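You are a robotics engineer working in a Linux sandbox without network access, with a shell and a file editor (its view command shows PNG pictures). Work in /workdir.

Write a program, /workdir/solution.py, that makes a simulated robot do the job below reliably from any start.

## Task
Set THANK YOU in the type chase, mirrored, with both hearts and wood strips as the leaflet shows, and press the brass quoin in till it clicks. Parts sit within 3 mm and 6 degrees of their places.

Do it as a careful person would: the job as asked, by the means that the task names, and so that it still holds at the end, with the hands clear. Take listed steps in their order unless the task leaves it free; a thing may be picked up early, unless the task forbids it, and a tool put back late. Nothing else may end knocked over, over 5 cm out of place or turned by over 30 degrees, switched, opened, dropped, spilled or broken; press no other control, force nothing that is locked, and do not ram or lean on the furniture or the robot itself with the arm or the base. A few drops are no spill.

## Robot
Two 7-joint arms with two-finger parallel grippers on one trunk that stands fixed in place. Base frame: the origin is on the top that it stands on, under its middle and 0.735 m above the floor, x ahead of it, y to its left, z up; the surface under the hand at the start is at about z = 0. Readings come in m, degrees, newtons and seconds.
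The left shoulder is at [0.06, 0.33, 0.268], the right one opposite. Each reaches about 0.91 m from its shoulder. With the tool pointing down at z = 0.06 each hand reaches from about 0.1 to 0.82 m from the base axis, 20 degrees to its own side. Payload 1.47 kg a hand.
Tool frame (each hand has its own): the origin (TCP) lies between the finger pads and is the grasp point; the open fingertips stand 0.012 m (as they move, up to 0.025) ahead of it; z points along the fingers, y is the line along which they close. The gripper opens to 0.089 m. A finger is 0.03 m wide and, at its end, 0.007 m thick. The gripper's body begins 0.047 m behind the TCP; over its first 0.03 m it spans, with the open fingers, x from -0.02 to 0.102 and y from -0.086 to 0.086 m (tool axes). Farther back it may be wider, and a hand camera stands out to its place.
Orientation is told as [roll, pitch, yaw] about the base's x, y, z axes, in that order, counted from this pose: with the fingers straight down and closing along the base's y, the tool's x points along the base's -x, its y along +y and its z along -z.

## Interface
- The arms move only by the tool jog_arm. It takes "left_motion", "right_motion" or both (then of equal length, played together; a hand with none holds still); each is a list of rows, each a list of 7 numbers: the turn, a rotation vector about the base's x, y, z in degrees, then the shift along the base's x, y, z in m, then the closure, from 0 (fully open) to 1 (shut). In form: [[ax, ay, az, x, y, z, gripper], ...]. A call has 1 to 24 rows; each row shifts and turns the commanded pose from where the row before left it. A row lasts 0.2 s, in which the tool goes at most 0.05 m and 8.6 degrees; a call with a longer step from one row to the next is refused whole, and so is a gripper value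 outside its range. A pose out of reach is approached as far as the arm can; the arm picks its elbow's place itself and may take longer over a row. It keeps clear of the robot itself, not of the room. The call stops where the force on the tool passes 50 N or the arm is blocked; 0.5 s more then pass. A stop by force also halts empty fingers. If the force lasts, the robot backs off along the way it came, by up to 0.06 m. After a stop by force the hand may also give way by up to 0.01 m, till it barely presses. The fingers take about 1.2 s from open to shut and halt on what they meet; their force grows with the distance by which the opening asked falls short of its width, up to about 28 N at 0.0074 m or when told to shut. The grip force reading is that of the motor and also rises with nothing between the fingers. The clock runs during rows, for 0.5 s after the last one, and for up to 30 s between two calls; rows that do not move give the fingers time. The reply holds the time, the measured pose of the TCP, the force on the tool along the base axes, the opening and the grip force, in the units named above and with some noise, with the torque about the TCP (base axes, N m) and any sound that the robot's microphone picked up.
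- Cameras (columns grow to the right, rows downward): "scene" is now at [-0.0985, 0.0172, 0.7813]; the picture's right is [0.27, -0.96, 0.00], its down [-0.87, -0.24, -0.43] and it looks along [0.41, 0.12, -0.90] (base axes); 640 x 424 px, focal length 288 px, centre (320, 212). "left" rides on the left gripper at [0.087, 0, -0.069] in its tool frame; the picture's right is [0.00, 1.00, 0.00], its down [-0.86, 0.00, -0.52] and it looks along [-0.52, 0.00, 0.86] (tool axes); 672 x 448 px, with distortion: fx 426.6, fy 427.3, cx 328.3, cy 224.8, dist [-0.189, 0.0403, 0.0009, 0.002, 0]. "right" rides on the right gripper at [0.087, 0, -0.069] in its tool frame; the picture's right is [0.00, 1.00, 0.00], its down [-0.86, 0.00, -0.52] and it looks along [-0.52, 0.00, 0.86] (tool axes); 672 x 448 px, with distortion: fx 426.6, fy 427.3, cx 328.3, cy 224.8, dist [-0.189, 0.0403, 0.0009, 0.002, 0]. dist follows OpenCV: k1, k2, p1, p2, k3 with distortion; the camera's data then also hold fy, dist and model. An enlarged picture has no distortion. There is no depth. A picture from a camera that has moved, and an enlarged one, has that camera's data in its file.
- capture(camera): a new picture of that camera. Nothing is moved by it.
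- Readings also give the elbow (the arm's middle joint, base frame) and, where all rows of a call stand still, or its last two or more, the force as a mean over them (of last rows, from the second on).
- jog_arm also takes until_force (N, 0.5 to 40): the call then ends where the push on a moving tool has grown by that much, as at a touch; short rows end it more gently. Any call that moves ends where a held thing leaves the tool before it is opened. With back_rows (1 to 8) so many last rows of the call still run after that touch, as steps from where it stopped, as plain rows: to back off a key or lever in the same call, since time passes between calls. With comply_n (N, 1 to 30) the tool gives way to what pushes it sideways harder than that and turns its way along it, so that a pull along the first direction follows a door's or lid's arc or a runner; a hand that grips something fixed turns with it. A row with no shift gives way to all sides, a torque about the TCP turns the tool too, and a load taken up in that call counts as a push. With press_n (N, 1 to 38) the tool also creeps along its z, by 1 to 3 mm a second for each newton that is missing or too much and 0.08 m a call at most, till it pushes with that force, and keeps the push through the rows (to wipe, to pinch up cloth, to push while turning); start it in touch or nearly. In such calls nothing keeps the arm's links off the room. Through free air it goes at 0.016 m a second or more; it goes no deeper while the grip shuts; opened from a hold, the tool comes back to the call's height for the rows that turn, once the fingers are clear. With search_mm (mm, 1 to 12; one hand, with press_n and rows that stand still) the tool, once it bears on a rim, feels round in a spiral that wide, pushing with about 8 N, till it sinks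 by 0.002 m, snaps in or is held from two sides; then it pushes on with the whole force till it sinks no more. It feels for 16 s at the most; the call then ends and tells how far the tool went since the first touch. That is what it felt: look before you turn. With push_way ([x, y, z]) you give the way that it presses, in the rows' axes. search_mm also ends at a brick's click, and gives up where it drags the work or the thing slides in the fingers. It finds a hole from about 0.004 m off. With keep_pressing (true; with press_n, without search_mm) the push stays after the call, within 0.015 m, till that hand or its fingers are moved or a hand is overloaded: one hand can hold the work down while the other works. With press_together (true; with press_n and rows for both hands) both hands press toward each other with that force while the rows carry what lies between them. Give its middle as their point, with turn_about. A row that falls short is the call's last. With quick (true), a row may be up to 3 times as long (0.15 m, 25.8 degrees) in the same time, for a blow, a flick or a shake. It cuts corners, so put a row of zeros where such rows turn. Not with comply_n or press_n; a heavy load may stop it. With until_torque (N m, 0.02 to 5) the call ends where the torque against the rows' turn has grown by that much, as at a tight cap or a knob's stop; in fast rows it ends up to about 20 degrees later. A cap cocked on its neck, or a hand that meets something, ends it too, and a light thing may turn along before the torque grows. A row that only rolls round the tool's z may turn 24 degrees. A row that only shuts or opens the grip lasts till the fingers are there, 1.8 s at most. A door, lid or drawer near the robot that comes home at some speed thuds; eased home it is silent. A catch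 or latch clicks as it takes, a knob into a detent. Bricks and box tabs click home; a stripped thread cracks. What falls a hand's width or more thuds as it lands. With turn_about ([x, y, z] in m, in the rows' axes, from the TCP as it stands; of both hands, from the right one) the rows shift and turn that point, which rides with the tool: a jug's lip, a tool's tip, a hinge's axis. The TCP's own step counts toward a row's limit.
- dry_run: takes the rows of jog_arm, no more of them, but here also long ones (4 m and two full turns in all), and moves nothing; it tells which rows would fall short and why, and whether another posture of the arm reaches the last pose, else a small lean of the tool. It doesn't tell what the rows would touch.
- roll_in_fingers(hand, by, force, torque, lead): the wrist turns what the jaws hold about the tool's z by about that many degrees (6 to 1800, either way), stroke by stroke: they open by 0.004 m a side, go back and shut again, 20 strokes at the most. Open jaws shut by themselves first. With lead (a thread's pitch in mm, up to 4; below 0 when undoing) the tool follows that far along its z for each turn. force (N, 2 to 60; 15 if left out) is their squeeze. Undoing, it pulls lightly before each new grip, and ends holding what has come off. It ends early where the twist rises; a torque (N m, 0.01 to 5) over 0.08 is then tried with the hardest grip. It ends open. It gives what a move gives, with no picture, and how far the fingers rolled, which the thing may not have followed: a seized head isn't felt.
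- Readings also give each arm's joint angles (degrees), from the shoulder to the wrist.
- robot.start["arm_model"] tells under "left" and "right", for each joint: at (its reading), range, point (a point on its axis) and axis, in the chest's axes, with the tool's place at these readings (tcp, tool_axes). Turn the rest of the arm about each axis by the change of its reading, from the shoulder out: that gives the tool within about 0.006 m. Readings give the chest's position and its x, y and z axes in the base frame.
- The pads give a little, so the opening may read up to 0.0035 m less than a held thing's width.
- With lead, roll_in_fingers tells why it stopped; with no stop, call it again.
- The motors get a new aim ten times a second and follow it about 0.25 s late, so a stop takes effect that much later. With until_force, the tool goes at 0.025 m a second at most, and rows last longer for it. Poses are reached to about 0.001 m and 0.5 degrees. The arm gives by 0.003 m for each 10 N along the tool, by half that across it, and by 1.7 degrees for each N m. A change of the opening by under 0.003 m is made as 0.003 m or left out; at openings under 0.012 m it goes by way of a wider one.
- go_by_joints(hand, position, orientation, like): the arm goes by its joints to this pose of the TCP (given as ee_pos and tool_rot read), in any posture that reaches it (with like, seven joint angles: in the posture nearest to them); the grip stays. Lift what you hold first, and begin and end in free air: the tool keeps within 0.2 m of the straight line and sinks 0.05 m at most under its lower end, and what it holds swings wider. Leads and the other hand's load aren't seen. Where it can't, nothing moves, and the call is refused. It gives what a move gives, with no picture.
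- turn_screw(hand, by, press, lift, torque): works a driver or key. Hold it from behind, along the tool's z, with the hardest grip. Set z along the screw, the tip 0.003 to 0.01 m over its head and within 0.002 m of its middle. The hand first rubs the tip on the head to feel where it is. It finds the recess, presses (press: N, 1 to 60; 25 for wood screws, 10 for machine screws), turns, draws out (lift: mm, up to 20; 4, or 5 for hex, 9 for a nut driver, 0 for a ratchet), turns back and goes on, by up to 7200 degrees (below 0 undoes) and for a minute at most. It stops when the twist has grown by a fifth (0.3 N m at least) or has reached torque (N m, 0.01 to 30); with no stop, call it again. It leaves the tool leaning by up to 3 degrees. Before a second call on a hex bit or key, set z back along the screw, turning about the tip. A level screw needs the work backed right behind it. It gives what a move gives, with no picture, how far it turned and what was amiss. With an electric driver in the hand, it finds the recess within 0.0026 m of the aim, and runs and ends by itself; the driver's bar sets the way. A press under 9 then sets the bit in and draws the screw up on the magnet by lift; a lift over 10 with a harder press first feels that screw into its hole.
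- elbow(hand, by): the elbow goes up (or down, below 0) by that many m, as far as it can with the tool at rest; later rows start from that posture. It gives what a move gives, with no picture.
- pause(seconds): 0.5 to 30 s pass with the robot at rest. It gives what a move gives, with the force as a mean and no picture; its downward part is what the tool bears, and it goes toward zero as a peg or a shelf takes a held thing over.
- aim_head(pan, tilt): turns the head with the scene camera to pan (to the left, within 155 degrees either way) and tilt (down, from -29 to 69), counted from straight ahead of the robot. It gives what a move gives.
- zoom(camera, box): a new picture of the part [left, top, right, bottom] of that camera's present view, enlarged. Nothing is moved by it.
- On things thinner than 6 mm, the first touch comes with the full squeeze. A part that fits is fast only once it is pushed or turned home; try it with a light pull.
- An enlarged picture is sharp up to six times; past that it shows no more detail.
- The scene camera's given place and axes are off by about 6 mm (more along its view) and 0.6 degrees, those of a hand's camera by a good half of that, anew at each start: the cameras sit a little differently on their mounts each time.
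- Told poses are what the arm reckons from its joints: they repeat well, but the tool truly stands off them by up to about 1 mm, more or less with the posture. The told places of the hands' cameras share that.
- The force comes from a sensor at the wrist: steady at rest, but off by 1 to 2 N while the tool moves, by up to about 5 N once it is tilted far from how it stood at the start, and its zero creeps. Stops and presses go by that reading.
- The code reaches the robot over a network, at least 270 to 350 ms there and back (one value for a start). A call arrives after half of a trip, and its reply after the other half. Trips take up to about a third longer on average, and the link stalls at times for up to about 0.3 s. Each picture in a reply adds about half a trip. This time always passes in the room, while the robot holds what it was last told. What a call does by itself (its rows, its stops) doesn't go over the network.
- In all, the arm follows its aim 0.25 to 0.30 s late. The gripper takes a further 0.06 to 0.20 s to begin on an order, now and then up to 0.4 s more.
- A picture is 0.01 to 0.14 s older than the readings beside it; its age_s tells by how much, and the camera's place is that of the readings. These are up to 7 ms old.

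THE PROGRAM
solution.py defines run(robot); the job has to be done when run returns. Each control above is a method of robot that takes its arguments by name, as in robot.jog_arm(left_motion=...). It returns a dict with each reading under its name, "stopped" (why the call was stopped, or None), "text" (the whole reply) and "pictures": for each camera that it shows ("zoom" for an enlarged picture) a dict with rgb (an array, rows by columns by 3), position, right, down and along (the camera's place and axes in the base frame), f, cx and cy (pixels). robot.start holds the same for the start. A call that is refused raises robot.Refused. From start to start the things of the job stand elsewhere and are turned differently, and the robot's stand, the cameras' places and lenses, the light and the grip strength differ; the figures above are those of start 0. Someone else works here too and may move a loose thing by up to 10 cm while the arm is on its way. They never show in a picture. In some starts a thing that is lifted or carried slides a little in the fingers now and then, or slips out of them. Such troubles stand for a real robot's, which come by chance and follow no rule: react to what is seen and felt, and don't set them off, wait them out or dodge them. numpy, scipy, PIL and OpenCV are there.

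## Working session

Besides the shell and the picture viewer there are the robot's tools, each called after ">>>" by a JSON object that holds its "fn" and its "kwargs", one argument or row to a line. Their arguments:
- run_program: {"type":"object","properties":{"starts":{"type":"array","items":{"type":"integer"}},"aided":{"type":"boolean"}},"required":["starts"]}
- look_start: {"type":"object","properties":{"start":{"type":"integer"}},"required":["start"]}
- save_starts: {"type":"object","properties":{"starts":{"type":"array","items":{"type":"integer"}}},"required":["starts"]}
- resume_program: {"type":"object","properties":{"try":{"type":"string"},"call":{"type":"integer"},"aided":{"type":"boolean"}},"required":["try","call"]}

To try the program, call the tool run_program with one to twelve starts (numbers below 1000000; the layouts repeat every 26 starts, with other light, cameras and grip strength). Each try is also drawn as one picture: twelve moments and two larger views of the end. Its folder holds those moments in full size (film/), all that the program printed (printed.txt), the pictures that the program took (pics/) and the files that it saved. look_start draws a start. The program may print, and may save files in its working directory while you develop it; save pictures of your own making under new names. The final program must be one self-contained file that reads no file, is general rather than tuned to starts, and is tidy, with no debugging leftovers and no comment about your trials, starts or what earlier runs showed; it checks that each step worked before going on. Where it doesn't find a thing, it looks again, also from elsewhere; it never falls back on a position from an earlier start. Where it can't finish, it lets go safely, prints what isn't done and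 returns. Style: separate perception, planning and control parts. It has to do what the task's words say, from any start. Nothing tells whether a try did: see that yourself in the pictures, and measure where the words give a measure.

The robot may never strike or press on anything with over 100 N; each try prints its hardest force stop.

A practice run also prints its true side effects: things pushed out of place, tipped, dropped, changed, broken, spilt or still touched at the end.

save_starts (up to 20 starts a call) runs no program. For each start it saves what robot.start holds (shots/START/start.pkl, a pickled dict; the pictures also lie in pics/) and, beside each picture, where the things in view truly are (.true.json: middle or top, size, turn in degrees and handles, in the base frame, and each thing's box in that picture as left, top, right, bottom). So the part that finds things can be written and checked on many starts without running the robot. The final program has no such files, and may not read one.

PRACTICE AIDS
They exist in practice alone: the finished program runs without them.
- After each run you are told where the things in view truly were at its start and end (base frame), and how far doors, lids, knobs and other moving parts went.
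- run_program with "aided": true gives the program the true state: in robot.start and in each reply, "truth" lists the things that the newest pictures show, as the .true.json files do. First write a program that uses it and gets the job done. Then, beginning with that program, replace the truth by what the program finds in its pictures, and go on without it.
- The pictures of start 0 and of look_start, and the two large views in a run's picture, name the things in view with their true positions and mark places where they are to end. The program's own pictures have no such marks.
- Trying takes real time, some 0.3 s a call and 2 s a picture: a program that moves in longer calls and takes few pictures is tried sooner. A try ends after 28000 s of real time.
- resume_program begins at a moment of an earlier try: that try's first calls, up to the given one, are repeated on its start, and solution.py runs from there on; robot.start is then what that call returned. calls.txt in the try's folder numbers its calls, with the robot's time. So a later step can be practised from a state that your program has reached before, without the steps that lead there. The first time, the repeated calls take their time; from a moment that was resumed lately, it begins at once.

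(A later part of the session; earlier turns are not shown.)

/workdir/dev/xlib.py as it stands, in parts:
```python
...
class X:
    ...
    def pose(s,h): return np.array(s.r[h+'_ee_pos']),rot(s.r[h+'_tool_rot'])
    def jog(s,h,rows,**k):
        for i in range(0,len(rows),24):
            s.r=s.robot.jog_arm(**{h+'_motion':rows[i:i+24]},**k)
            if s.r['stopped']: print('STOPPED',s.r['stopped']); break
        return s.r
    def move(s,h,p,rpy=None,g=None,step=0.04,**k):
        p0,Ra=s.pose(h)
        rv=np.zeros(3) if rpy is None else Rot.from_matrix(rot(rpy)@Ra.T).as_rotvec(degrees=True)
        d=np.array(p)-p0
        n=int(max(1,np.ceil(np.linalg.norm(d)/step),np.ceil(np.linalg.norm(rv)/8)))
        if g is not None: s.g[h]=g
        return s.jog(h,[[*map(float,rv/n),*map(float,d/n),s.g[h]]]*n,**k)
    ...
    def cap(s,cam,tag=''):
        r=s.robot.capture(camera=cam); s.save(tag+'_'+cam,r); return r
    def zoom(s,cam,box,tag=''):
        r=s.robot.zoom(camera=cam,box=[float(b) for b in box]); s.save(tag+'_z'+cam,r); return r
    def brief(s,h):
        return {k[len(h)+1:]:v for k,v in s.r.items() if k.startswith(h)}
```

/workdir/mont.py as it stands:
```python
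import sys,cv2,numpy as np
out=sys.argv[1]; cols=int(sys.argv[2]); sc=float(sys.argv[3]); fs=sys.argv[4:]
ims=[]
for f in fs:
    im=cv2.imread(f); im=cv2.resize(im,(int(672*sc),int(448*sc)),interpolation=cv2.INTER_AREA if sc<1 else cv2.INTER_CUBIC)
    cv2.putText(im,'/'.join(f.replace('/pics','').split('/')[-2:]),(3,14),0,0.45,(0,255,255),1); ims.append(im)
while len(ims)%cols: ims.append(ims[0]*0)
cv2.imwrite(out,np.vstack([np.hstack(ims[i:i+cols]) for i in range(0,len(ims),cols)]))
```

>>> {"fn": "run_program", "kwargs": {
  "starts": [0],
  "aided": true
}}

```text
start 0: the program ran to its end; ended at 53 s after 40 calls; force stops 0; side effects: none; picture: runs/005_start0/film.png
truly, at the start (base frame, m): type chase middle [0.29, 0.2, 0.009], turned -90.0 degrees; letter t type block middle [0.115, 0.207, 0.012], turned 20.0 degrees; letter h type block middle [0.308, -0.048, 0.012], turned -28.0 degrees; letter a type block middle [0.252, 0.393, 0.012], turned 100.0 degrees; letter n type block middle [0.117, 0.099, 0.012], turned 93.0 degrees; letter k type block middle [0.27, 0.526, 0.012], turned 140.0 degrees; wood furniture strip middle [0.34, 0.379, 0.006], turned 97.0 degrees; heart type block middle [0.369, -0.064, 0.012], turned -31.0 degrees; letter y type block middle [0.408, 0.512, 0.012], turned -61.0 degrees; letter o type block middle [0.33, 0.039, 0.012], turned 114.0 degrees; letter u type block middle [0.154, 0.412, 0.012], turned 14.0 degrees; heart type block middle [0.185, 0.054, 0.012], turned -67.0 degrees; wood furniture strip middle [0.159, -0.063, 0.006], turned -46.0 degrees; brass spring quoin middle [0.423, 0.405, 0.009], turned 0.0 degrees; type leaflet middle [0.534, 0.08, 0.133], turned -90.0 degrees;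 album front cover middle [0.247, 0.723, 0.011], turned 180.0 degrees
truly, at the end (base frame, m): type chase middle [0.29, 0.2, 0.009], turned -90.0 degrees; letter t type block middle [0.115, 0.207, 0.012], turned 20.0 degrees; letter h type block middle [0.308, -0.048, 0.012], turned -28.0 degrees; letter n type block middle [0.117, 0.099, 0.012], turned 93.0 degrees; wood furniture strip middle [0.34, 0.379, 0.006], turned 97.0 degrees; heart type block middle [0.369, -0.064, 0.012], turned -31.0 degrees; letter y type block middle [0.408, 0.512, 0.012], turned -61.0 degrees; letter o type block middle [0.33, 0.039, 0.012], turned 114.0 degrees; heart type block middle [0.185, 0.054, 0.012], turned -67.0 degrees; wood furniture strip middle [0.159, -0.063, 0.006], turned -46.0 degrees; brass spring quoin middle [0.423, 0.405, 0.009], turned 0.0 degrees; chipboard spacer middle [0.395, 0.575, 0.011], turned -90.0 degrees; spacer rest middle [0.395, 0.598, 0.005], turned -90.0 degrees; chipboard spacer middle [0.395, 0.621, 0.011], turned -90.0 degrees; album leaflet middle [0.713, 0.394, 0.133], turned -178.0 degrees; pink album page middle [0.423, 0.723, 0.012], turned 180.0 degrees
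012]}, {'name': 'heart type block', 'centre': [0.369, -0.064, 0.012], 'size': [0.026, 0.042, 0.023], 'yaw': -31.0, 'tilt': 0, 'foot_top_z': [0.0, 0.023]}, {'name': 'letter y type block', 'centre': [0.408, 0.512, 0.012], 'size': [0.031, 0.042, 0.023], 'yaw': -61.0, 'tilt': 0, 'foot_top_z': [0.0, 0.023]}, {'name': 'letter o type block', 'centre': [0.33, 0.039, 0.012], 'size': [0.033, 0.042, 0.023], 'yaw': 114.0, 'tilt': 0, 'foot_top_z': [0.0, 0.023]}, {'name': 'letter u type block', 'centre': [0.154, 0.412, 0.012], 'size': [0.029, 0.042, 0.023], 'yaw': 14.0, 'tilt': 0, 'foot_top_z': [0.0, 0.023]}, {'name': 'heart type block', 'centre': [0.185, 0.054, 0.012], 'size': [0.026, 0.042, 0.023], 'yaw': -67.0, 'tilt': 0, 'foot_top_z': [0.0, 0.023]}, {'name': 'wood furniture strip', 'centre': [0.159, -0.063, 0.006], 'size': [0.144, 0.014, 0.012], 'yaw': -46.0, 'tilt': 0, 'foot_top_z': [0.0, 0.012]}, {'name': 'brass spring quoin', 'centre': [0.423, 0.405, 0.009], 'size': [0.048, 0.026, 0.017], 'yaw': 0.0, 'tilt': 0, 'foot_top_z': [0.0, 0.017]}, {'name': 'album front cover', 'centre': [0.247, 0.723, 0.011], 'size': [0.058, 0.12, 0.003], 'yaw': 180.0, 'tilt': 0, 'foot_top_z': [0.009, 0.012]}, {'name': 'blue album page', 'centre': [0.335, 0.723, 0.012], 'size': [0.058, 0.12, 0.006], 'yaw': 180.0, 'tilt': 0, 'foot_top_z': [0.009, 0.015]}], 'pictures': {}}
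{'ee_pos': [0.4104, 0.405, 0.0695], 'tool_rot': [0.0, 0.0, -0.1], 'contact_force': [0.1, 0.1, 0.1], 'torque': [-0.01, 0.01, 0.01], 'grip_width': 0.0889, 'gripper_force': 0.0, 'joint angles': [-56.7, -5.3, 45.6, 151.2, 7.0, 32.7, 162.8], 'elbow': [0.0969, 0.3172, 0.5631], "joints allow a turn about the tool's z of": [340.0, -10.0]}
{'ee_pos': [0.4236, 0.4055, 0.0709], 'tool_rot': [0.2, -0.3, -80.2], 'contact_force': [-0.7, 0.7, 1.2], 'torque': [-0.04, -0.13, 0.06], 'grip_width': 0.0889, 'gripper_force': 0.1, 'joint angles': [-50.2, -2.3, 38.7, 148.8, 3.2, 32.9, 85.5], 'elbow': [0.104, 0.331, 0.562], "joints allow a turn about the tool's z of": [260.0, -90.0]}
{'ee_pos': [0.4231, 0.4048, 0.0692], 'tool_rot': [0.1, 0.1, 52.4], 'contact_force': [0.1, 0.1, 0.2], 'torque': [-0.01, 0.02, 0.0], 'grip_width': 0.0889, 'gripper_force': 0.0, 'joint angles': [-99.9, -51.8, 88.1, 143.3, 63.4, 61.3, 175.5], 'elbow': [0.1511, 0.1131, 0.4509], 'hand out of reach, approached as far as the arm can': 'row 7 (row 7: the arm would meet the other arm; short by 0.0 m and 3.0 degrees)', "joints allow a turn about the tool's z of": [360.0, 0.0]}
```

```bash
cd /workdir; ls runs/005_start0 runs/005_start0/pics; cut -c1-700 runs/005_start0/printed.txt | head -60; cat runs/005_start0/calls.txt | tr '\n' ';'
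```

```text
runs/005_start0:
000_chase_right.pkl
001_chase_zright.pkl
002_chasetop_right.pkl
003_chase_right.pkl
004_chase_right.pkl
005_chase_right.pkl
006_chase_right.pkl
007_chase_zright.pkl
008_heart_right.pkl
009_heart_zright.pkl
010_grip_right.pkl
011_grip_right.pkl
012_grip_right.pkl
013_grip_right.pkl
014_quoin_left.pkl
015_quoin_zleft.pkl
016_quoin_left.pkl
017_quoin_zleft.pkl
018_quoin_left.pkl
019_quoin_zleft.pkl
calls.txt
film
film.png
pics
printed.txt
solution.py

runs/005_start0/pics:
000_left.json
000_left.png
000_right.json
000_right.png
000_scene.json
000_scene.png
003_right.json
003_right.png
004_zoom.json
004_zoom.png
007_right.json
007_right.png
009_right.json
009_right.png
011_right.json
011_right.png
014_right.json
014_right.png
016_right.json
016_right.png
017_zoom.json
017_zoom.png
021_right.json
021_right.png
022_zoom.json
022_zoom.png
025_right.json
025_right.png
027_right.json
027_right.png
029_right.json
029_right.png
032_right.json
032_right.png
038_left.json
038_left.png
039_zoom.json
039_zoom.png
042_left.json
042_left.png
043_zoom.json
043_zoom.png
047_left.json
047_left.png
048_zoom.json
048_zoom.png
[{'name': 'type chase', 'centre': [0.29, 0.2, 0.009], 'size': [0.174, 0.167, 0.018], 'yaw': -90.0, 'tilt': 0, 'foot_top_z': [0.0, 0.018]}, {'name': 'letter t type block', 'centre': [0.115, 0.207, 0.012], 'size': [0.026, 0.042, 0.023], 'yaw': 20.0, 'tilt': 0, 'foot_top_z': [0.0, 0.023]}]
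clock: 2.1
left_ee_pos: [0.1862, 0.7104, 0.2732]
left_tool_rot: [0.1, 0.0, 0.0]
left_contact_force: [0.1, -0.1, -0.1]
left_torque: [0.01, 0.01, -0.01]
left_grip_width: 0.0889
left_gripper_force: 0.0
left_joint angles: [-71.0, -14.8, -0.6, 124.9, -0.2, 69.8, 108.5]
left_elbow: [0.0521, 0.3079, 0.5651]
right_ee_pos: [0.2803, 0.2008, 0.3302]
right_tool_rot: [-0.2, 0.0, 0.0]
right_contact_force: [0.4, 0.5, 0.1]
right_torque: [-0.07, 0.04, 0.0]
right_grip_width: 0.0889
right_gripper_force: 0.1
right_joint angles: [53.8, 21.4, 18.5, 73.3, -6.7, 86.4, -108.5]
right_elbow: [0.1371, -0.196, 0.5228]
right joints allow a turn about the tool's z of: [290.0, -70.0]
chest position: [-0.0001, -0.0001, 0.2679]
chest axes: [[1.0, 0.0, 0.0], [0.0, 1.0, 0.0], [0.0, 0.0, 1.0]]
head pan, tilt: [15.6, 64.5] dict_keys([])
{'ee_pos': [0.2801, 0.1997, 0.1609], 'tool_rot': [0.0, 0.0, 0.0], 'contact_force': [0.1, 0.2, 0.3], 'torque': [-0.03, 0.02, 0.0], 'grip_width': 0.0889, 'gripper_force': 0.0, 'joint angles': [51.6, 24.3, 18.7, 97.5, -8.8, 59.7, -106.8], 'elbow': [0.1499, -0.1899, 0.5151], "joints allow a turn about the tool's z of": [300.0, -70.0]}
taken
{'ee_pos': [0.2986, 0.1996, 0.1492], 'tool_rot': [0.2, 31.3, 0.3], 'contact_force': [-0.2, -0.1, -0.4], 'torque': [0.01, -0.01, 0.02], 'grip_width': 0.0889, 'gripper_force': 0.1, 'joint angles': [40.9, 41.9, 22.0, 75.2, 12.4, 81.8, -124.1], 'elbow': [0.2221, -0.1633, 0.454], "joints allow a turn about the tool's z of": [320.0, -80.0]}
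{'ee_pos': [0.2808, 0.2004, 0.0698], 'tool_rot': [0.0, -0.3, -0.2], 'contact_force': [0.2, 0.0, -0.2], 'torque': [0.01, 0.02, -0.01], 'grip_width': 0.0889, 'gripper_force': 0.0, 'joint angles': [55.8, 31.4, 13.3, 102.1, -9.7, 47.5, -106.0], 'elbow': [0.1602, -0.161, 0.4924], "joints allow a turn about the tool's z of": [320.0, -90.0]}
{'ee_pos': [0.23, 0.2001, 0.0508], 'tool_rot': [-0.1, -0.2, -0.1], 'contact_force': [0.3, -0.3, -0.1], 'torque': [0.05, 0.04, 0.0], 'grip_width': 0.0889, 'gripper_force': 0.1, 'joint angles': [59.2, 30.7, 14.4, 107.2, -11.0, 43.4, -100.2], 'elbow': [0.1479, -0.1571, 0.494], "joints allow a turn about the tool's z of": [310.0, -100.0]}
{'ee_pos': [0.2501, 0.2008, 0.0598], 'tool_rot': [0.0, 0.0, 80.0], 'contact_force': [0.4, 0.3, -0.5], 'torque': [-0.04, 0.05, 0.0], 'grip_width': 0.0889, 'gripper_force': 0.0, 'joint angles': [45.3, 33.4, 28.2, 104.8, -20.8, 46.9, -176.0], 'elbow': [0.183, -0.17, 0.4871], "joints allow a turn about the tool's z of": [360.0, -20.0]}
{'ee_pos': [0.2441, 0.1999, 0.0595], 'tool_rot': [-0.1, 0.4, 107.8], 'contact_force': [0.3, 0.2, 0.0], 'torque': [-0.04, 0.04, 0.0], 'grip_width': 0.0889, 'gripper_force': 0.0, 'joint angles': [12.7, 85.8, 92.2, 99.8, -85.6, 91.9, -175.1], 'elbow': [0.3329, -0.2139, 0.2921], 'hand out of reach, approached as far as the arm can': 'row 4 (row 4: joint 7 at its end (1 is at the shoulder); short by 0.001 m and 3.0 degrees)', "joints allow a turn about the tool's z of": [350.0, 0.0]}
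{'ee_pos': [0.1845, 0.0534, 0.0999], 'tool_rot': [0.3, -0.2, -0.2], 'contact_force': [0.0, -0.1, -0.1], 'torque': [0.01, 0.02, -0.01], 'grip_width': 0.0889, 'gripper_force': 0.1, 'joint angles': [-12.0, 79.0, 99.7, 134.5, -75.7, 88.9, -56.5], 'elbow': [0.35, -0.3391, 0.333], "joints allow a turn about the tool's z of": [320.0, -120.0]}
0.25 {'ee_pos': [0.185, 0.053, 0.0999], 'tool_rot': [0.2, -0.1, -0.1], 'contact_force': [0.2, -0.1, 0.0], 'mean force': [0.16, -0.03, -0.01], 'torque': [0.01, 0.04, -0.01], 'grip_width': 0.0669, 'gripper_force': 0.1, 'joint angles': [-12.1, 79.0, 99.7, 134.5, -75.6, 89.0, -56.8], 'elbow': [0.3501, -0.3398, 0.3329], "joints allow a turn about the tool's z of": [320.0, -120.0]}
0.5 {'ee_pos': [0.1849, 0.0529, 0.0998], 'tool_rot': [0.2, -0.1, 0.0], 'contact_force': [0.1, 0.0, 0.0], 'mean force': [0.13, -0.03, 0.0], 'torque': [-0.01, 0.02, -0.01], 'grip_width': 0.0441, 'gripper_force': 0.0, 'joint angles': [-12.1, 79.0, 99.7, 134.5, -75.6, 89.0, -56.8], 'elbow': [0.3501, -0.3398, 0.3329], "joints allow a turn about the tool's z of": [320.0, -120.0]}
0.75 {'ee_pos': [0.1849, 0.0529, 0.0998], 'tool_rot': [0.2, -0.1, 0.0], 'contact_force': [0.0, 0.0, 0.0], 'mean force': [0.13, -0.02, 0.0], 'torque': [-0.01, 0.01, -0.01], 'grip_width': 0.022, 'gripper_force': 0.1, 'joint angles': [-12.1, 79.0, 99.6, 134.5, -75.7, 89.0, -56.8], 'elbow': [0.3501, -0.3398, 0.3329], "joints allow a turn about the tool's z of": [320.0, -120.0]}
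1 {'ee_pos': [0.185, 0.0529, 0.1007], 'tool_rot': [0.2, -0.1, 0.0], 'contact_force': [0.1, 0.0, -0.2], 'mean force': [0.02, 0.05, -0.09], 'torque': [0.0, 0.02, -0.01], 'grip_width': 0.0, 'gripper_force': 22.4, 'joint angles': [-12.1, 78.9, 99.8, 134.4, -75.5, 89.1, -56.8], 'elbow': [0.3501, -0.3398, 0.3329], "joints allow a turn about the tool's z of": [320.0, -120.0]}
{'stopped': None, 'text': "right hand would fall short: row 1, 2, 3 (row 1: the arm would meet the robot's body; short by 0.064 m and 0.0 degrees; no clear posture reaches the last pose from here)", 'right hand would fall short': "row 1, 2, 3 (row 1: the arm would meet the robot's body; short by 0.064 m and 0.0 degrees; no clear posture reaches the last pose from here)", 'truth': [{'name': 'type chase', 'centre': [0.29, 0.2, 0.009], 'size': [0.174, 0.167, 0.018], 'yaw': -90.0, 'tilt': 0, 'foot_top_z': [0.0, 0.018]}, {'name': 'letter t type block', 'centre': [0.115, 0.207, 0.012], 'size': [0.026, 0.042, 0.023], 'yaw': 20.0, 'tilt': 0, 'foot_top_z': [0.0, 0.023]}, {'name': 'letter h type block
{'ee_pos': [0.4104, 0.405, 0.0695], 'tool_rot': [0.0, 0.0, -0.1], 'contact_force': [0.1, 0.1, 0.1], 'torque': [-0.01, 0.01, 0.01], 'grip_width': 0.0889, 'gripper_force': 0.0, 'joint angles': [-56.7, -5.3, 45.6, 151.2, 7.0, 32.7, 162.8], 'elbow': [0.0969, 0.3172, 0.5631], "joints allow a turn about the tool's z of": [340.0, -10.0]}
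{'ee_pos': [0.4236, 0.4055, 0.0709], 'tool_rot': [0.2, -0.3, -80.2], 'contact_force': [-0.7, 0.7, 1.2], 'torque': [-0.04, -0.13, 0.06], 'grip_width': 0.0889, 'gripper_force': 0.1, 'joint angles': [-50.2, -2.3, 38.7, 148.8, 3.2, 32.9, 85.5], 'elbow': [0.104, 0.331, 0.562], "joints allow a turn about the tool's z of": [260.0, -90.0]}
{'ee_pos': [0.4231, 0.4048, 0.0692], 'tool_rot': [0.1, 0.1, 52.4], 'contact_force': [0.1, 0.1, 0.2], 'torque': [-0.01, 0.02, 0.0], 'grip_width': 0.0889, 'gripper_force': 0.0, 'joint angles': [-99.9, -51.8, 88.1, 143.3, 63.4, 61.3, 175.5], 'elbow': [0.1511, 0.1131, 0.4509], 'hand out of reach, approached as far as the arm can': 'row 7 (row 7: the arm would meet the other arm; short by 0.0 m and 3.0 degrees)', "joints allow a turn about the tool's z of": [360.0, 0.0]}
1 2.1 s jog_arm;2 4.0 s jog_arm;3 4.3 s capture;4 4.8 s zoom;5 6.6 s jog_arm;6 7.0 s capture;7 8.9 s jog_arm;8 9.2 s capture;9 10.6 s jog_arm;10 10.9 s capture;11 14.1 s jog_arm;12 14.4 s capture;13 17.0 s jog_arm;14 17.4 s capture;15 17.9 s zoom;16 20.5 s jog_arm;17 23.4 s jog_arm;18 23.7 s capture;19 24.2 s zoom;20 26.0 s jog_arm;21 26.3 s capture;22 28.1 s jog_arm;23 28.4 s capture;24 30.0 s jog_arm;25 30.3 s capture;26 32.1 s jog_arm;27 32.4 s capture;28 34.9 s jog_arm;29 35.2 s dry_run;30 38.8 s jog_arm;31 40.6 s jog_arm;32 41.0 s capture;33 41.5 s zoom;34 44.5 s jog_arm;35 44.9 s capture;36 45.4 s zoom;37 49.4 s jog_arm;38 51.7 s jog_arm;39 52.1 s capture;40 52.7 s zoom;
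```

View /workdir/runs/005_start0/film.png

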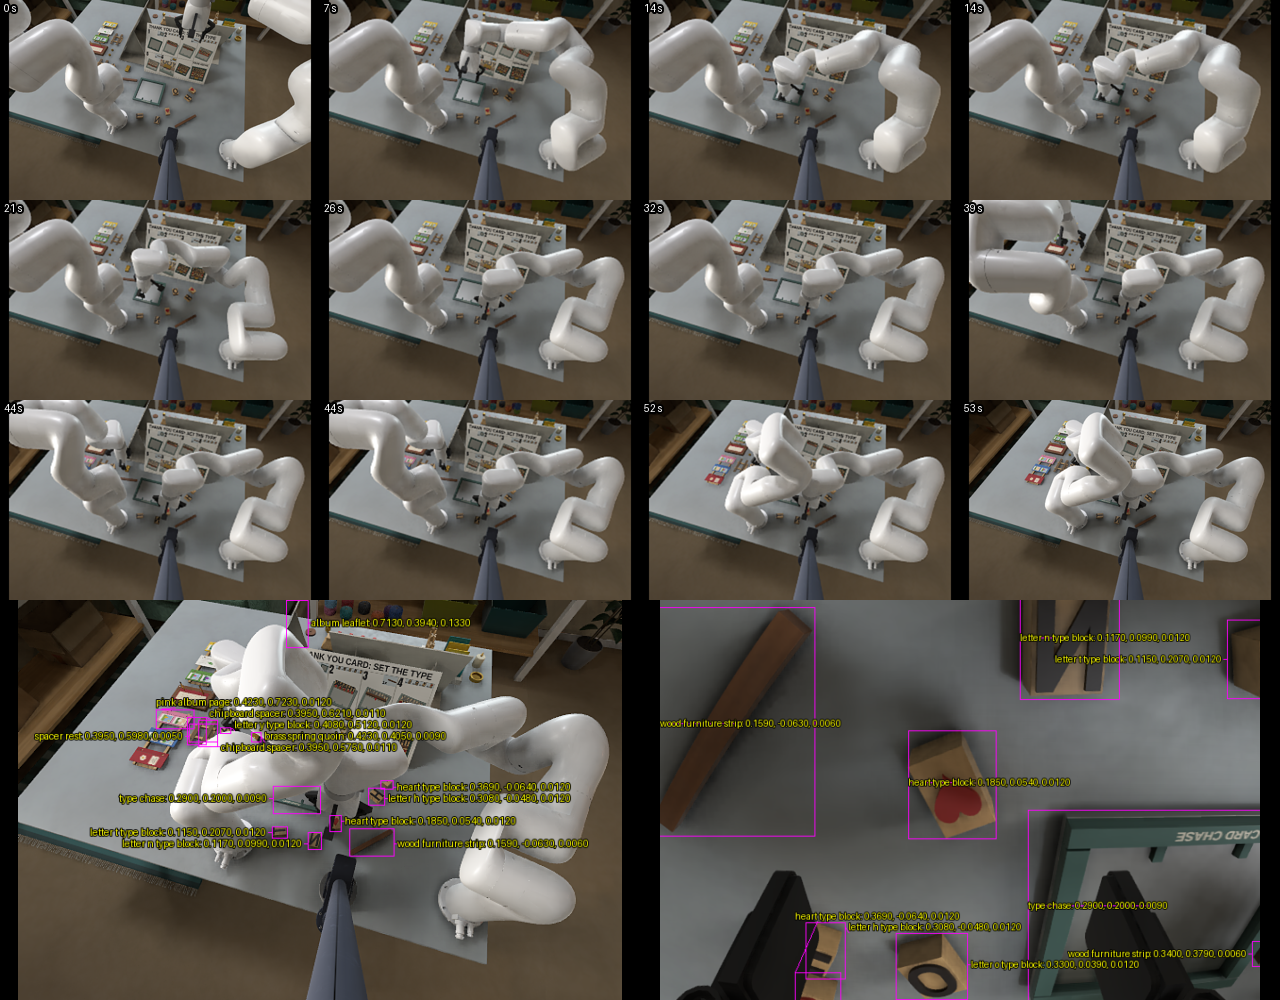

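```bash
cd /workdir; P=runs/005_start0/pics; python3 mont.py pics/m.png 3 0.95 $P/004_zoom.png $P/007_right.png $P/009_right.png $P/011_right.png $P/014_right.png $P/017_zoom.png $P/022_zoom.png $P/027_right.png $P/032_right.png $P/039_zoom.png $P/043_zoom.png $P/048_zoom.png
```

```text
(no output)
```

View /workdir/pics/m.png

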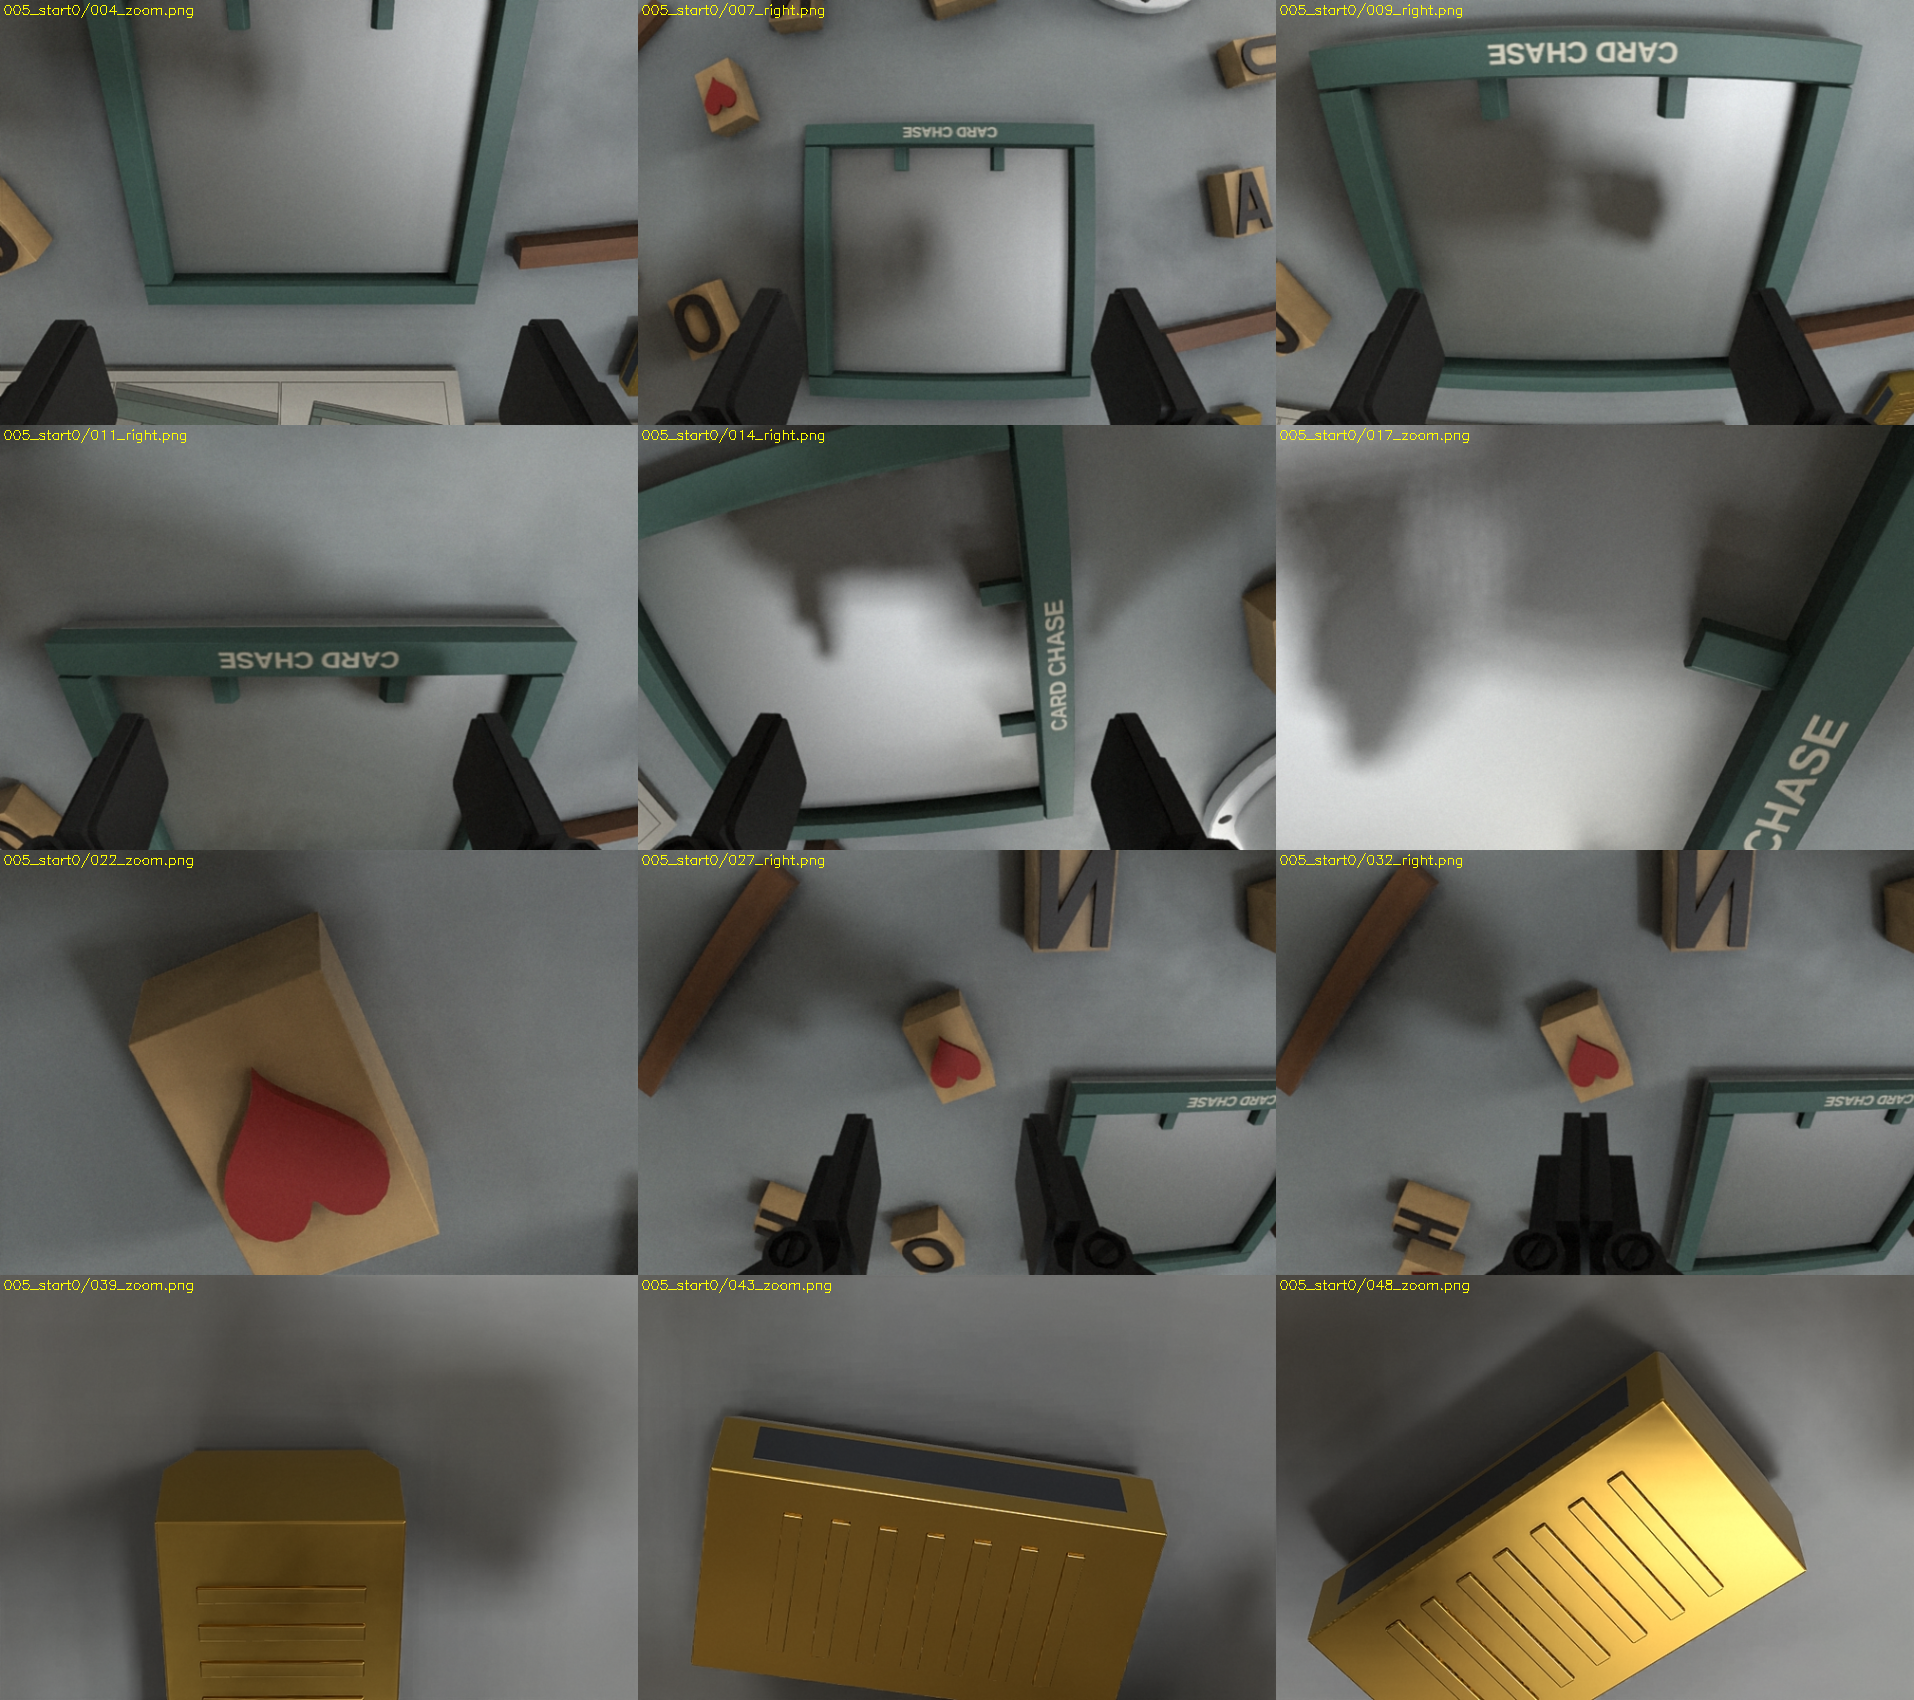

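```bash
cd /workdir; cat > dev/e2.py <<'E'
def zoom_at(x,h,P,half,tag):
    p,R=x.pose(h)
    c=p+R@np.array([0.087,0,-0.069])
    A=np.array([[0,1,0],[-0.8567,0,-0.516],[-0.516,0,0.8567]])@R.T
    q=A@(np.array(P)-c); u=q[:2]/q[2]; r2=u@u; u=u*(1-0.189*r2+0.04*r2*r2)*427+[328,225]
    w=max(half/q[2]*427,38)
    u=np.clip(u,[1.5*w,w],[672-1.5*w,448-w])
    return x.zoom(h,[u[0]-1.5*w,u[1]-w,u[0]+1.5*w,u[1]+w],tag)
def run(robot):
    x=X(robot)
    T={}
    for t in x.truth:
        n=t['name'].split()[1] if 'letter' in t['name'] else t['name'].split()[0]
        T[n+('2' if n in T else '')]=t
    h='right'
    x.move(h,[0.28,0.2,0.33]); x.move(h,[0.28,0.2,0.12])
    for i in range(3):
        x.jog(h,[[0,0,0,0,0,0,0]]); print('zero',x.brief(h))
    for i in range(6):
        x.jog(h,[[0,0,0,0.0002,0,0,0]]); print('small x',x.r[h+'_ee_pos'],x.r[h+'_tool_rot'])
    for i in range(6):
        x.jog(h,[[0,0,0,0,-0.0003,0,0]]); print('small y',x.r[h+'_ee_pos'],x.r[h+'_tool_rot'])
    for i in range(4):
        x.jog(h,[[0,0,0.2,0,0,0,0]]); print('small yaw',x.r[h+'_ee_pos'],x.r[h+'_tool_rot'])
    for i in range(4):
        x.r=robot.pause(seconds=1); print('pause',x.r[h+'_ee_pos'],x.r[h+'_tool_rot'])
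    c=np.array([0.29,0.2,0.01])
    for yaw in(0,-60,-120,-180,-230):
        a=np.radians(yaw)
        x.move(h,[0.28,0.2,0.11],[0,0,yaw]); print(x.brief(h))
        x.cap(h,'chase')
        x.zoom(h,[0,0,672,448],'chase')
        if yaw in(0,-180):
          for dx,dy in((-.075,-.08),(-.075,.08),(-.06,.03)) if yaw==0 else ((.075,-.08),(.075,.08),(-.06,.03)):
            zoom_at(x,h,c+[dx,dy,0],0.02,'corner')
    x.move(h,[0.28,0.2,0.11],[0,0,-120]);x.move(h,[0.28,0.2,0.11],[0,0,0])
    x.move(h,[0.22,0.2,0.035],[0,-30,0]); print(x.brief(h))
    x.zoom(h,[0,0,672,448],'chase')
    x.move(h,[0.25,0.2,0.11],[0,0,0])
    for n in('o','h','heart','n','t','wood2'):
        P=np.array(T[n]['centre'])
        if n in('n','t'):
            x.move(h,[0.2,P[1]-0.02,0.1],[0,0,-150 if n=='t' else -75]); x.move(h,[0.2,P[1]-0.02,0.1],[0,0,-150])
            x.move(h,[P[0]+0.03,P[1]-0.02,0.1],[0,0,-150]);zoom_at(x,h,P,0.033,n); print(n,x.brief(h))
            x.move(h,[P[0]+0.01,P[1]-0.04,0.1],[0,0,-230]);zoom_at(x,h,P,0.033,n); print(n,x.brief(h))
            x.move(h,[0.2,P[1]-0.04,0.1],[0,0,-150])
            continue
        if n=='wood2':
            x.move(h,[0.2,-0.06,0.1],[0,0,-130]); x.move(h,[0.16,-0.06,0.1],[0,0,-130]);zoom_at(x,h,P,0.06,n)
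            x.move(h,[0.2,-0.06,0.1],[0,0,-50]);zoom_at(x,h,P,0.06,n);continue
        x.move(h,[P[0]+0.04,P[1],0.1],[0,0,0]);zoom_at(x,h,P,0.033,n)
        x.move(h,[P[0]-0.02,P[1]+0.03,0.08],[0,0,-60]);zoom_at(x,h,P,0.033,n)
    x.move(h,[0.25,-0.1,0.2],[0,0,0])
    h='left'
    x.move(h,[0.35,0.55,0.2])
    for n in('y','k','a','u'):
        P=np.array(T[n]['centre'])
        if n in 'au':
            x.move(h,[0.3,0.5,0.1],[0,0,-80]);x.move(h,[0.3,0.5,0.1],[0,0,-160])
            x.move(h,[P[0]+0.03,P[1]+0.04,0.1],[0,0,-160]);zoom_at(x,h,P,0.033,n); print(n,x.brief(h))
            x.move(h,[P[0]+0.05,P[1]+0.05,0.08],[0,0,-110]);zoom_at(x,h,P,0.033,n); print(n,x.brief(h))
            continue
        x.move(h,[P[0]+0.04,P[1],0.1],[0,0,0]);zoom_at(x,h,P,0.033,n)
        x.move(h,[P[0]-0.02,P[1]+0.03,0.08],[0,0,-60]);zoom_at(x,h,P,0.033,n)
E
cat dev/xlib.py dev/e2.py > solution.py
```

```text
(no output)
```

>>> {"fn": "run_program", "kwargs": {
  "starts": [0],
  "aided": true
}}

```text
start 0: the program ran to its end; ended at 148 s after 104 calls; force stops 0; side effects: none; picture: runs/006_start0/film.png
truly, at the start (base frame, m): type chase middle [0.29, 0.2, 0.009], turned -90.0 degrees; letter t type block middle [0.115, 0.207, 0.012], turned 20.0 degrees; letter h type block middle [0.308, -0.048, 0.012], turned -28.0 degrees; letter a type block middle [0.252, 0.393, 0.012], turned 100.0 degrees; letter n type block middle [0.117, 0.099, 0.012], turned 93.0 degrees; letter k type block middle [0.27, 0.526, 0.012], turned 140.0 degrees; wood furniture strip middle [0.34, 0.379, 0.006], turned 97.0 degrees; heart type block middle [0.369, -0.064, 0.012], turned -31.0 degrees; letter y type block middle [0.408, 0.512, 0.012], turned -61.0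 degrees; letter o type block middle [0.33, 0.039, 0.012], turned 114.0 degrees; letter u type block middle [0.154, 0.412, 0.012], turned 14.0 degrees; heart type block middle [0.185, 0.054, 0.012], turned -67.0 degrees; wood furniture strip middle [0.159, -0.063, 0.006], turned -46.0 degrees; brass spring quoin middle [0.423, 0.405, 0.009], turned 0.0 degrees; type leaflet middle [0.534, 0.08, 0.133], turned -90.0 degrees; album front cover middle [0.247, 0.723, 0.011], turned 180.0 degrees
truly, at the end (base frame, m): type chase middle [0.29, 0.2, 0.009], turned -90.0 degrees; letter t type block middle [0.115, 0.207, 0.012], turned 20.0 degrees; letter h type block middle [0.308, -0.048, 0.012], turned -28.0 degrees; letter a type block middle [0.252, 0.393, 0.012], turned 100.0 degrees; letter n type block middle [0.117, 0.099, 0.012], turned 93.0 degrees; letter k type block middle [0.27, 0.526, 0.012], turned 140.0 degrees; wood furniture strip middle [0.34, 0.379, 0.006], turned 97.0 degrees; heart type block middle [0.369, -0.064, 0.012], turned -31.0 degrees; letter y type block middle [0.408, 0.512, 0.012], turned -61.0 degrees; letter o type block middle [0.33, 0.039, 0.012], turned 114.0 degrees; letter u type block middle [0.154, 0.412, 0.012], turned 14.0 degrees; heart type block middle [0.185, 0.054, 0.012], turned -67.0 degrees; wood furniture strip middle [0.159, -0.063, 0.006], turned -46.0 degrees; brass spring quoin middle [0.423, 0.405, 0.009], turned 0.0 degrees; chipboard spacer middle [0.395, 0.575, 0.011], turned -90.0 degrees; spacer rest middle [0.395, 0.598, 0.005], turned -90.0 degrees
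.0587, 0.0992], 'tool_rot': [-0.2, -0.2, 130.1], 'contact_force': [0.0, 0.3, 0.0], 'torque': [-0.06, 0.02, -0.01], 'grip_width': 0.0889, 'gripper_force': 0.3, 'joint angles': [56.7, -2.4, 23.6, 143.1, 1.6, 38.8, 128.8], 'elbow': [0.062, -0.2891, 0.5629], "joints allow a turn about the tool's z of": [40.0, -300.0]}
t {'ee_pos': [0.1577, 0.1868, 0.1006], 'tool_rot': [0.0, 0.0, -149.9], 'contact_force': [0.1, -0.1, -0.1], 'torque': [0.0, 0.02, -0.01], 'grip_width': 0.0889, 'gripper_force': 0.0, 'joint angles': [60.1, 20.9, 20.6, 113.6, -9.9, 47.2, 56.2], 'elbow': [0.1192, -0.1899, 0.5241], 'hand out of reach, approached as far as the arm can': 'row 2 (row 2: the arm would meet the other arm; short by 0.013 m and 0.0 degrees)', "joints allow a turn about the tool's z of": [120.0, -10.0]}
t {'ee_pos': [0.1249, 0.1668, 0.0994], 'tool_rot': [0.3, 0.0, 129.7], 'contact_force': [0.0, -0.1, -0.5], 'torque': [-0.01, 0.0, -0.01], 'grip_width': 0.0889, 'gripper_force': 0.0, 'joint angles': [76.1, 15.8, 6.7, 119.6, -2.3, 44.9, 134.5], 'elbow': [0.085, -0.2019, 0.5361], "joints allow a turn about the tool's z of": [40.0, -150.0]}
a {'ee_pos': [0.2811, 0.4334, 0.1005], 'tool_rot': [-0.1, 0.0, -159.9], 'contact_force': [-0.2, 0.3, 0.6], 'torque': [-0.03, -0.02, -0.01], 'grip_width': 0.0889, 'gripper_force': 0.1, 'joint angles': [-29.5, -35.6, 5.4, 170.9, 4.4, 44.6, -8.1], 'elbow': [-0.049, 0.263, 0.5368], "joints allow a turn about the tool's z of": [220.0, -220.0]}
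a {'ee_pos': [0.3025, 0.4433, 0.0796], 'tool_rot': [0.2, -0.4, -109.9], 'contact_force': [0.1, 0.1, 0.5], 'torque': [-0.01, 0.02, 0.0], 'grip_width': 0.0889, 'gripper_force': 0.1, 'joint angles': [-38.8, -25.1, 16.0, 167.9, 11.9, 37.1, 36.3], 'elbow': [0.008, 0.2691, 0.5549], "joints allow a turn about the tool's z of": [270.0, -170.0]}
u {'ee_pos': [0.1836, 0.4521, 0.1001], 'tool_rot': [-0.1, 0.1, -160.3], 'contact_force': [0.0, -0.3, 0.4], 'torque': [0.05, 0.01, -0.01], 'grip_width': 0.0889, 'gripper_force': 0.0, 'joint angles': [-22.4, -69.4, -32.7, 181.2, -33.0, 68.2, -1.9], 'elbow': [-0.1899, 0.258, 0.4121], "joints allow a turn about the tool's z of": [130.0, -180.0]}
u {'ee_pos': [0.2038, 0.4617, 0.0791], 'tool_rot': [-0.1, -0.4, -109.6], 'contact_force': [0.1, -0.2, 0.5], 'torque': [0.03, 0.01, 0.01], 'grip_width': 0.0889, 'gripper_force': 0.0, 'joint angles': [-26.5, -50.4, -24.9, 180.2, -24.8, 50.6, 43.9], 'elbow': [-0.1251, 0.263, 0.491], "joints allow a turn about the tool's z of": [250.0, -160.0]}
```

```bash
cd /workdir; cut -c1-160 runs/006_start0/printed.txt | head -30; ls runs/006_start0/*.pkl | xargs -n1 basename | tr '\n' ' '; cat > pm.py <<'E'
import sys,cv2,numpy as np,pickle,os
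out=sys.argv[1]; cols=int(sys.argv[2]); sc=float(sys.argv[3]); fs=sys.argv[4:]
ims=[]
for f in fs:
    im=pickle.load(open(f,'rb'))['pic']['rgb'][...,::-1]; im=cv2.resize(im,(int(672*sc),int(448*sc)),interpolation=cv2.INTER_AREA if sc<1 else cv2.INTER_CUBIC)
    cv2.putText(im,os.path.basename(f),(3,14),0,0.45,(0,255,255),1); ims.append(im)
while len(ims)%cols: ims.append(ims[0]*0)
cv2.imwrite(out,np.vstack([np.hstack(ims[i:i+cols]) for i in range(0,len(ims),cols)]))
E
python3 pm.py pics/m.png 3 0.9 runs/006_start0/*corner* runs/006_start0/016* runs/006_start0/001* runs/006_start0/010*;  python3 pm.py pics/m2.png 5 0.5 $(ls runs/006_start0/*.pkl | tail -20)
```

```text
zero {'ee_pos': [0.2795, 0.1997, 0.1205], 'tool_rot': [0.0, 0.0, 0.0], 'contact_force': [0.0, 0.2, 0.0], 'mean force': [0.09, 0.18, -0.05], 'torque': [-0.03, 0.
zero {'ee_pos': [0.2795, 0.1997, 0.1204], 'tool_rot': [0.0, 0.0, 0.0], 'contact_force': [0.0, 0.1, -0.1], 'mean force': [0.09, 0.19, -0.04], 'torque': [-0.02, 0
zero {'ee_pos': [0.2795, 0.1997, 0.1204], 'tool_rot': [0.0, 0.0, 0.0], 'contact_force': [0.0, 0.2, -0.1], 'mean force': [0.09, 0.19, -0.04], 'torque': [-0.03, 0
small x [0.2805, 0.1994, 0.1205] [0.0, 0.0, 0.0]
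small x [0.2803, 0.1994, 0.1205] [0.0, 0.0, 0.0]
small x [0.2803, 0.1994, 0.1205] [0.0, 0.0, 0.0]
small x [0.2803, 0.1994, 0.1205] [0.0, 0.0, 0.0]
small x [0.2804, 0.1994, 0.1205] [0.0, 0.0, 0.0]
small x [0.2815, 0.2002, 0.1204] [0.0, 0.0, 0.0]
small y [0.2813, 0.2002, 0.1203] [0.0, 0.0, 0.0]
small y [0.2816, 0.1991, 0.12] [0.0, 0.0, 0.0]
small y [0.2816, 0.1991, 0.1202] [0.0, 0.0, 0.0]
small y [0.2804, 0.199, 0.1198] [0.0, 0.0, 0.0]
small y [0.2805, 0.199, 0.1198] [0.0, 0.0, 0.0]
small y [0.2808, 0.198, 0.1201] [0.0, 0.0, 0.0]
small yaw [0.2807, 0.198, 0.12] [0.0, 0.0, 0.0]
small yaw [0.2807, 0.198, 0.12] [0.0, 0.0, 0.5]
small yaw [0.2807, 0.198, 0.12] [0.0, 0.0, 0.5]
small yaw [0.2807, 0.198, 0.12] [0.0, 0.0, 1.0]
pause [0.2807, 0.198, 0.12] [0.0, 0.0, 1.0]
pause [0.2807, 0.198, 0.12] [0.0, 0.0, 1.0]
pause [0.2807, 0.198, 0.12] [0.0, 0.0, 1.0]
pause [0.2807, 0.198, 0.12] [0.0, 0.0, 1.0]
{'ee_pos': [0.2802, 0.2005, 0.1107], 'tool_rot': [0.0, 0.0, 0.0], 'contact_force': [0.1, 0.0, -0.2], 'torque': [0.01, 0.02, 0.0], 'grip_width': 0.0889, 'gripper
{'ee_pos': [0.2802, 0.199, 0.1096], 'tool_rot': [-0.1, 0.1, -60.3], 'contact_force': [0.2, 0.1, 0.1], 'torque': [-0.03, 0.04, 0.0], 'grip_width': 0.0889, 'gripp
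{'ee_pos': [0.2807, 0.2001, 0.1095], 'tool_rot': [-0.1, 0.0, -120.0], 'contact_force': [0.1, 0.3, -0.3], 'torque': [-0.04, 0.02, -0.01], 'grip_width': 0.0889, '
{'ee_pos': [0.2794, 0.2002, 0.1104], 'tool_rot': [0.3, -0.1, 180.0], 'contact_force': [0.0, 0.3, -0.3], 'torque': [-0.05, 0.0, -0.01], 'grip_width': 0.0889, 'gr
{'ee_pos': [0.2799, 0.2, 0.1094], 'tool_rot': [-0.3, 0.3, 130.1], 'contact_force': [0.2, 0.0, -0.6], 'torque': [-0.01, 0.04, -0.01], 'grip_width': 0.0889, 'grip
{'ee_pos': [0.2213, 0.2002, 0.036], 'tool_rot': [0.0, -30.2, -0.3], 'contact_force': [0.6, 0.9, 1.5], 'torque': [-0.11, 0.07, -0.02], 'grip_width': 0.0889, 'gri
n {'ee_pos': [0.1467, 0.0786, 0.1006], 'tool_rot': [-0.1, 0.2, -149.9], 'contact_force': [0.5, 0.1, 0.1], 'torque': [-0.02, 0.08, -0.01], 'grip_width': 0.0889, 
000_chase_right.pkl 001_chase_zright.pkl 002_corner_zright.pkl 003_corner_zright.pkl 004_corner_zright.pkl 005_chase_right.pkl 006_chase_zright.pkl 007_chase_right.pkl 008_chase_zright.pkl 009_chase_right.pkl 010_chase_zright.pkl 011_corner_zright.pkl 012_corner_zright.pkl 013_corner_zright.pkl 014_chase_right.pkl 015_chase_zright.pkl 016_chase_zright.pkl 017_o_zright.pkl 018_o_zright.pkl 019_h_zright.pkl 020_h_zright.pkl 021_heart_zright.pkl 022_heart_zright.pkl 023_n_zright.pkl 024_n_zright.pkl 025_t_zright.pkl 026_t_zright.pkl 027_wood2_zright.pkl 028_wood2_zright.pkl 029_y_zleft.pkl 030_y_zleft.pkl 031_k_zleft.pkl 032_k_zleft.pkl 033_a_zleft.pkl 034_a_zleft.pkl 035_u_zleft.pkl 036_u_zleft.pkl 
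```

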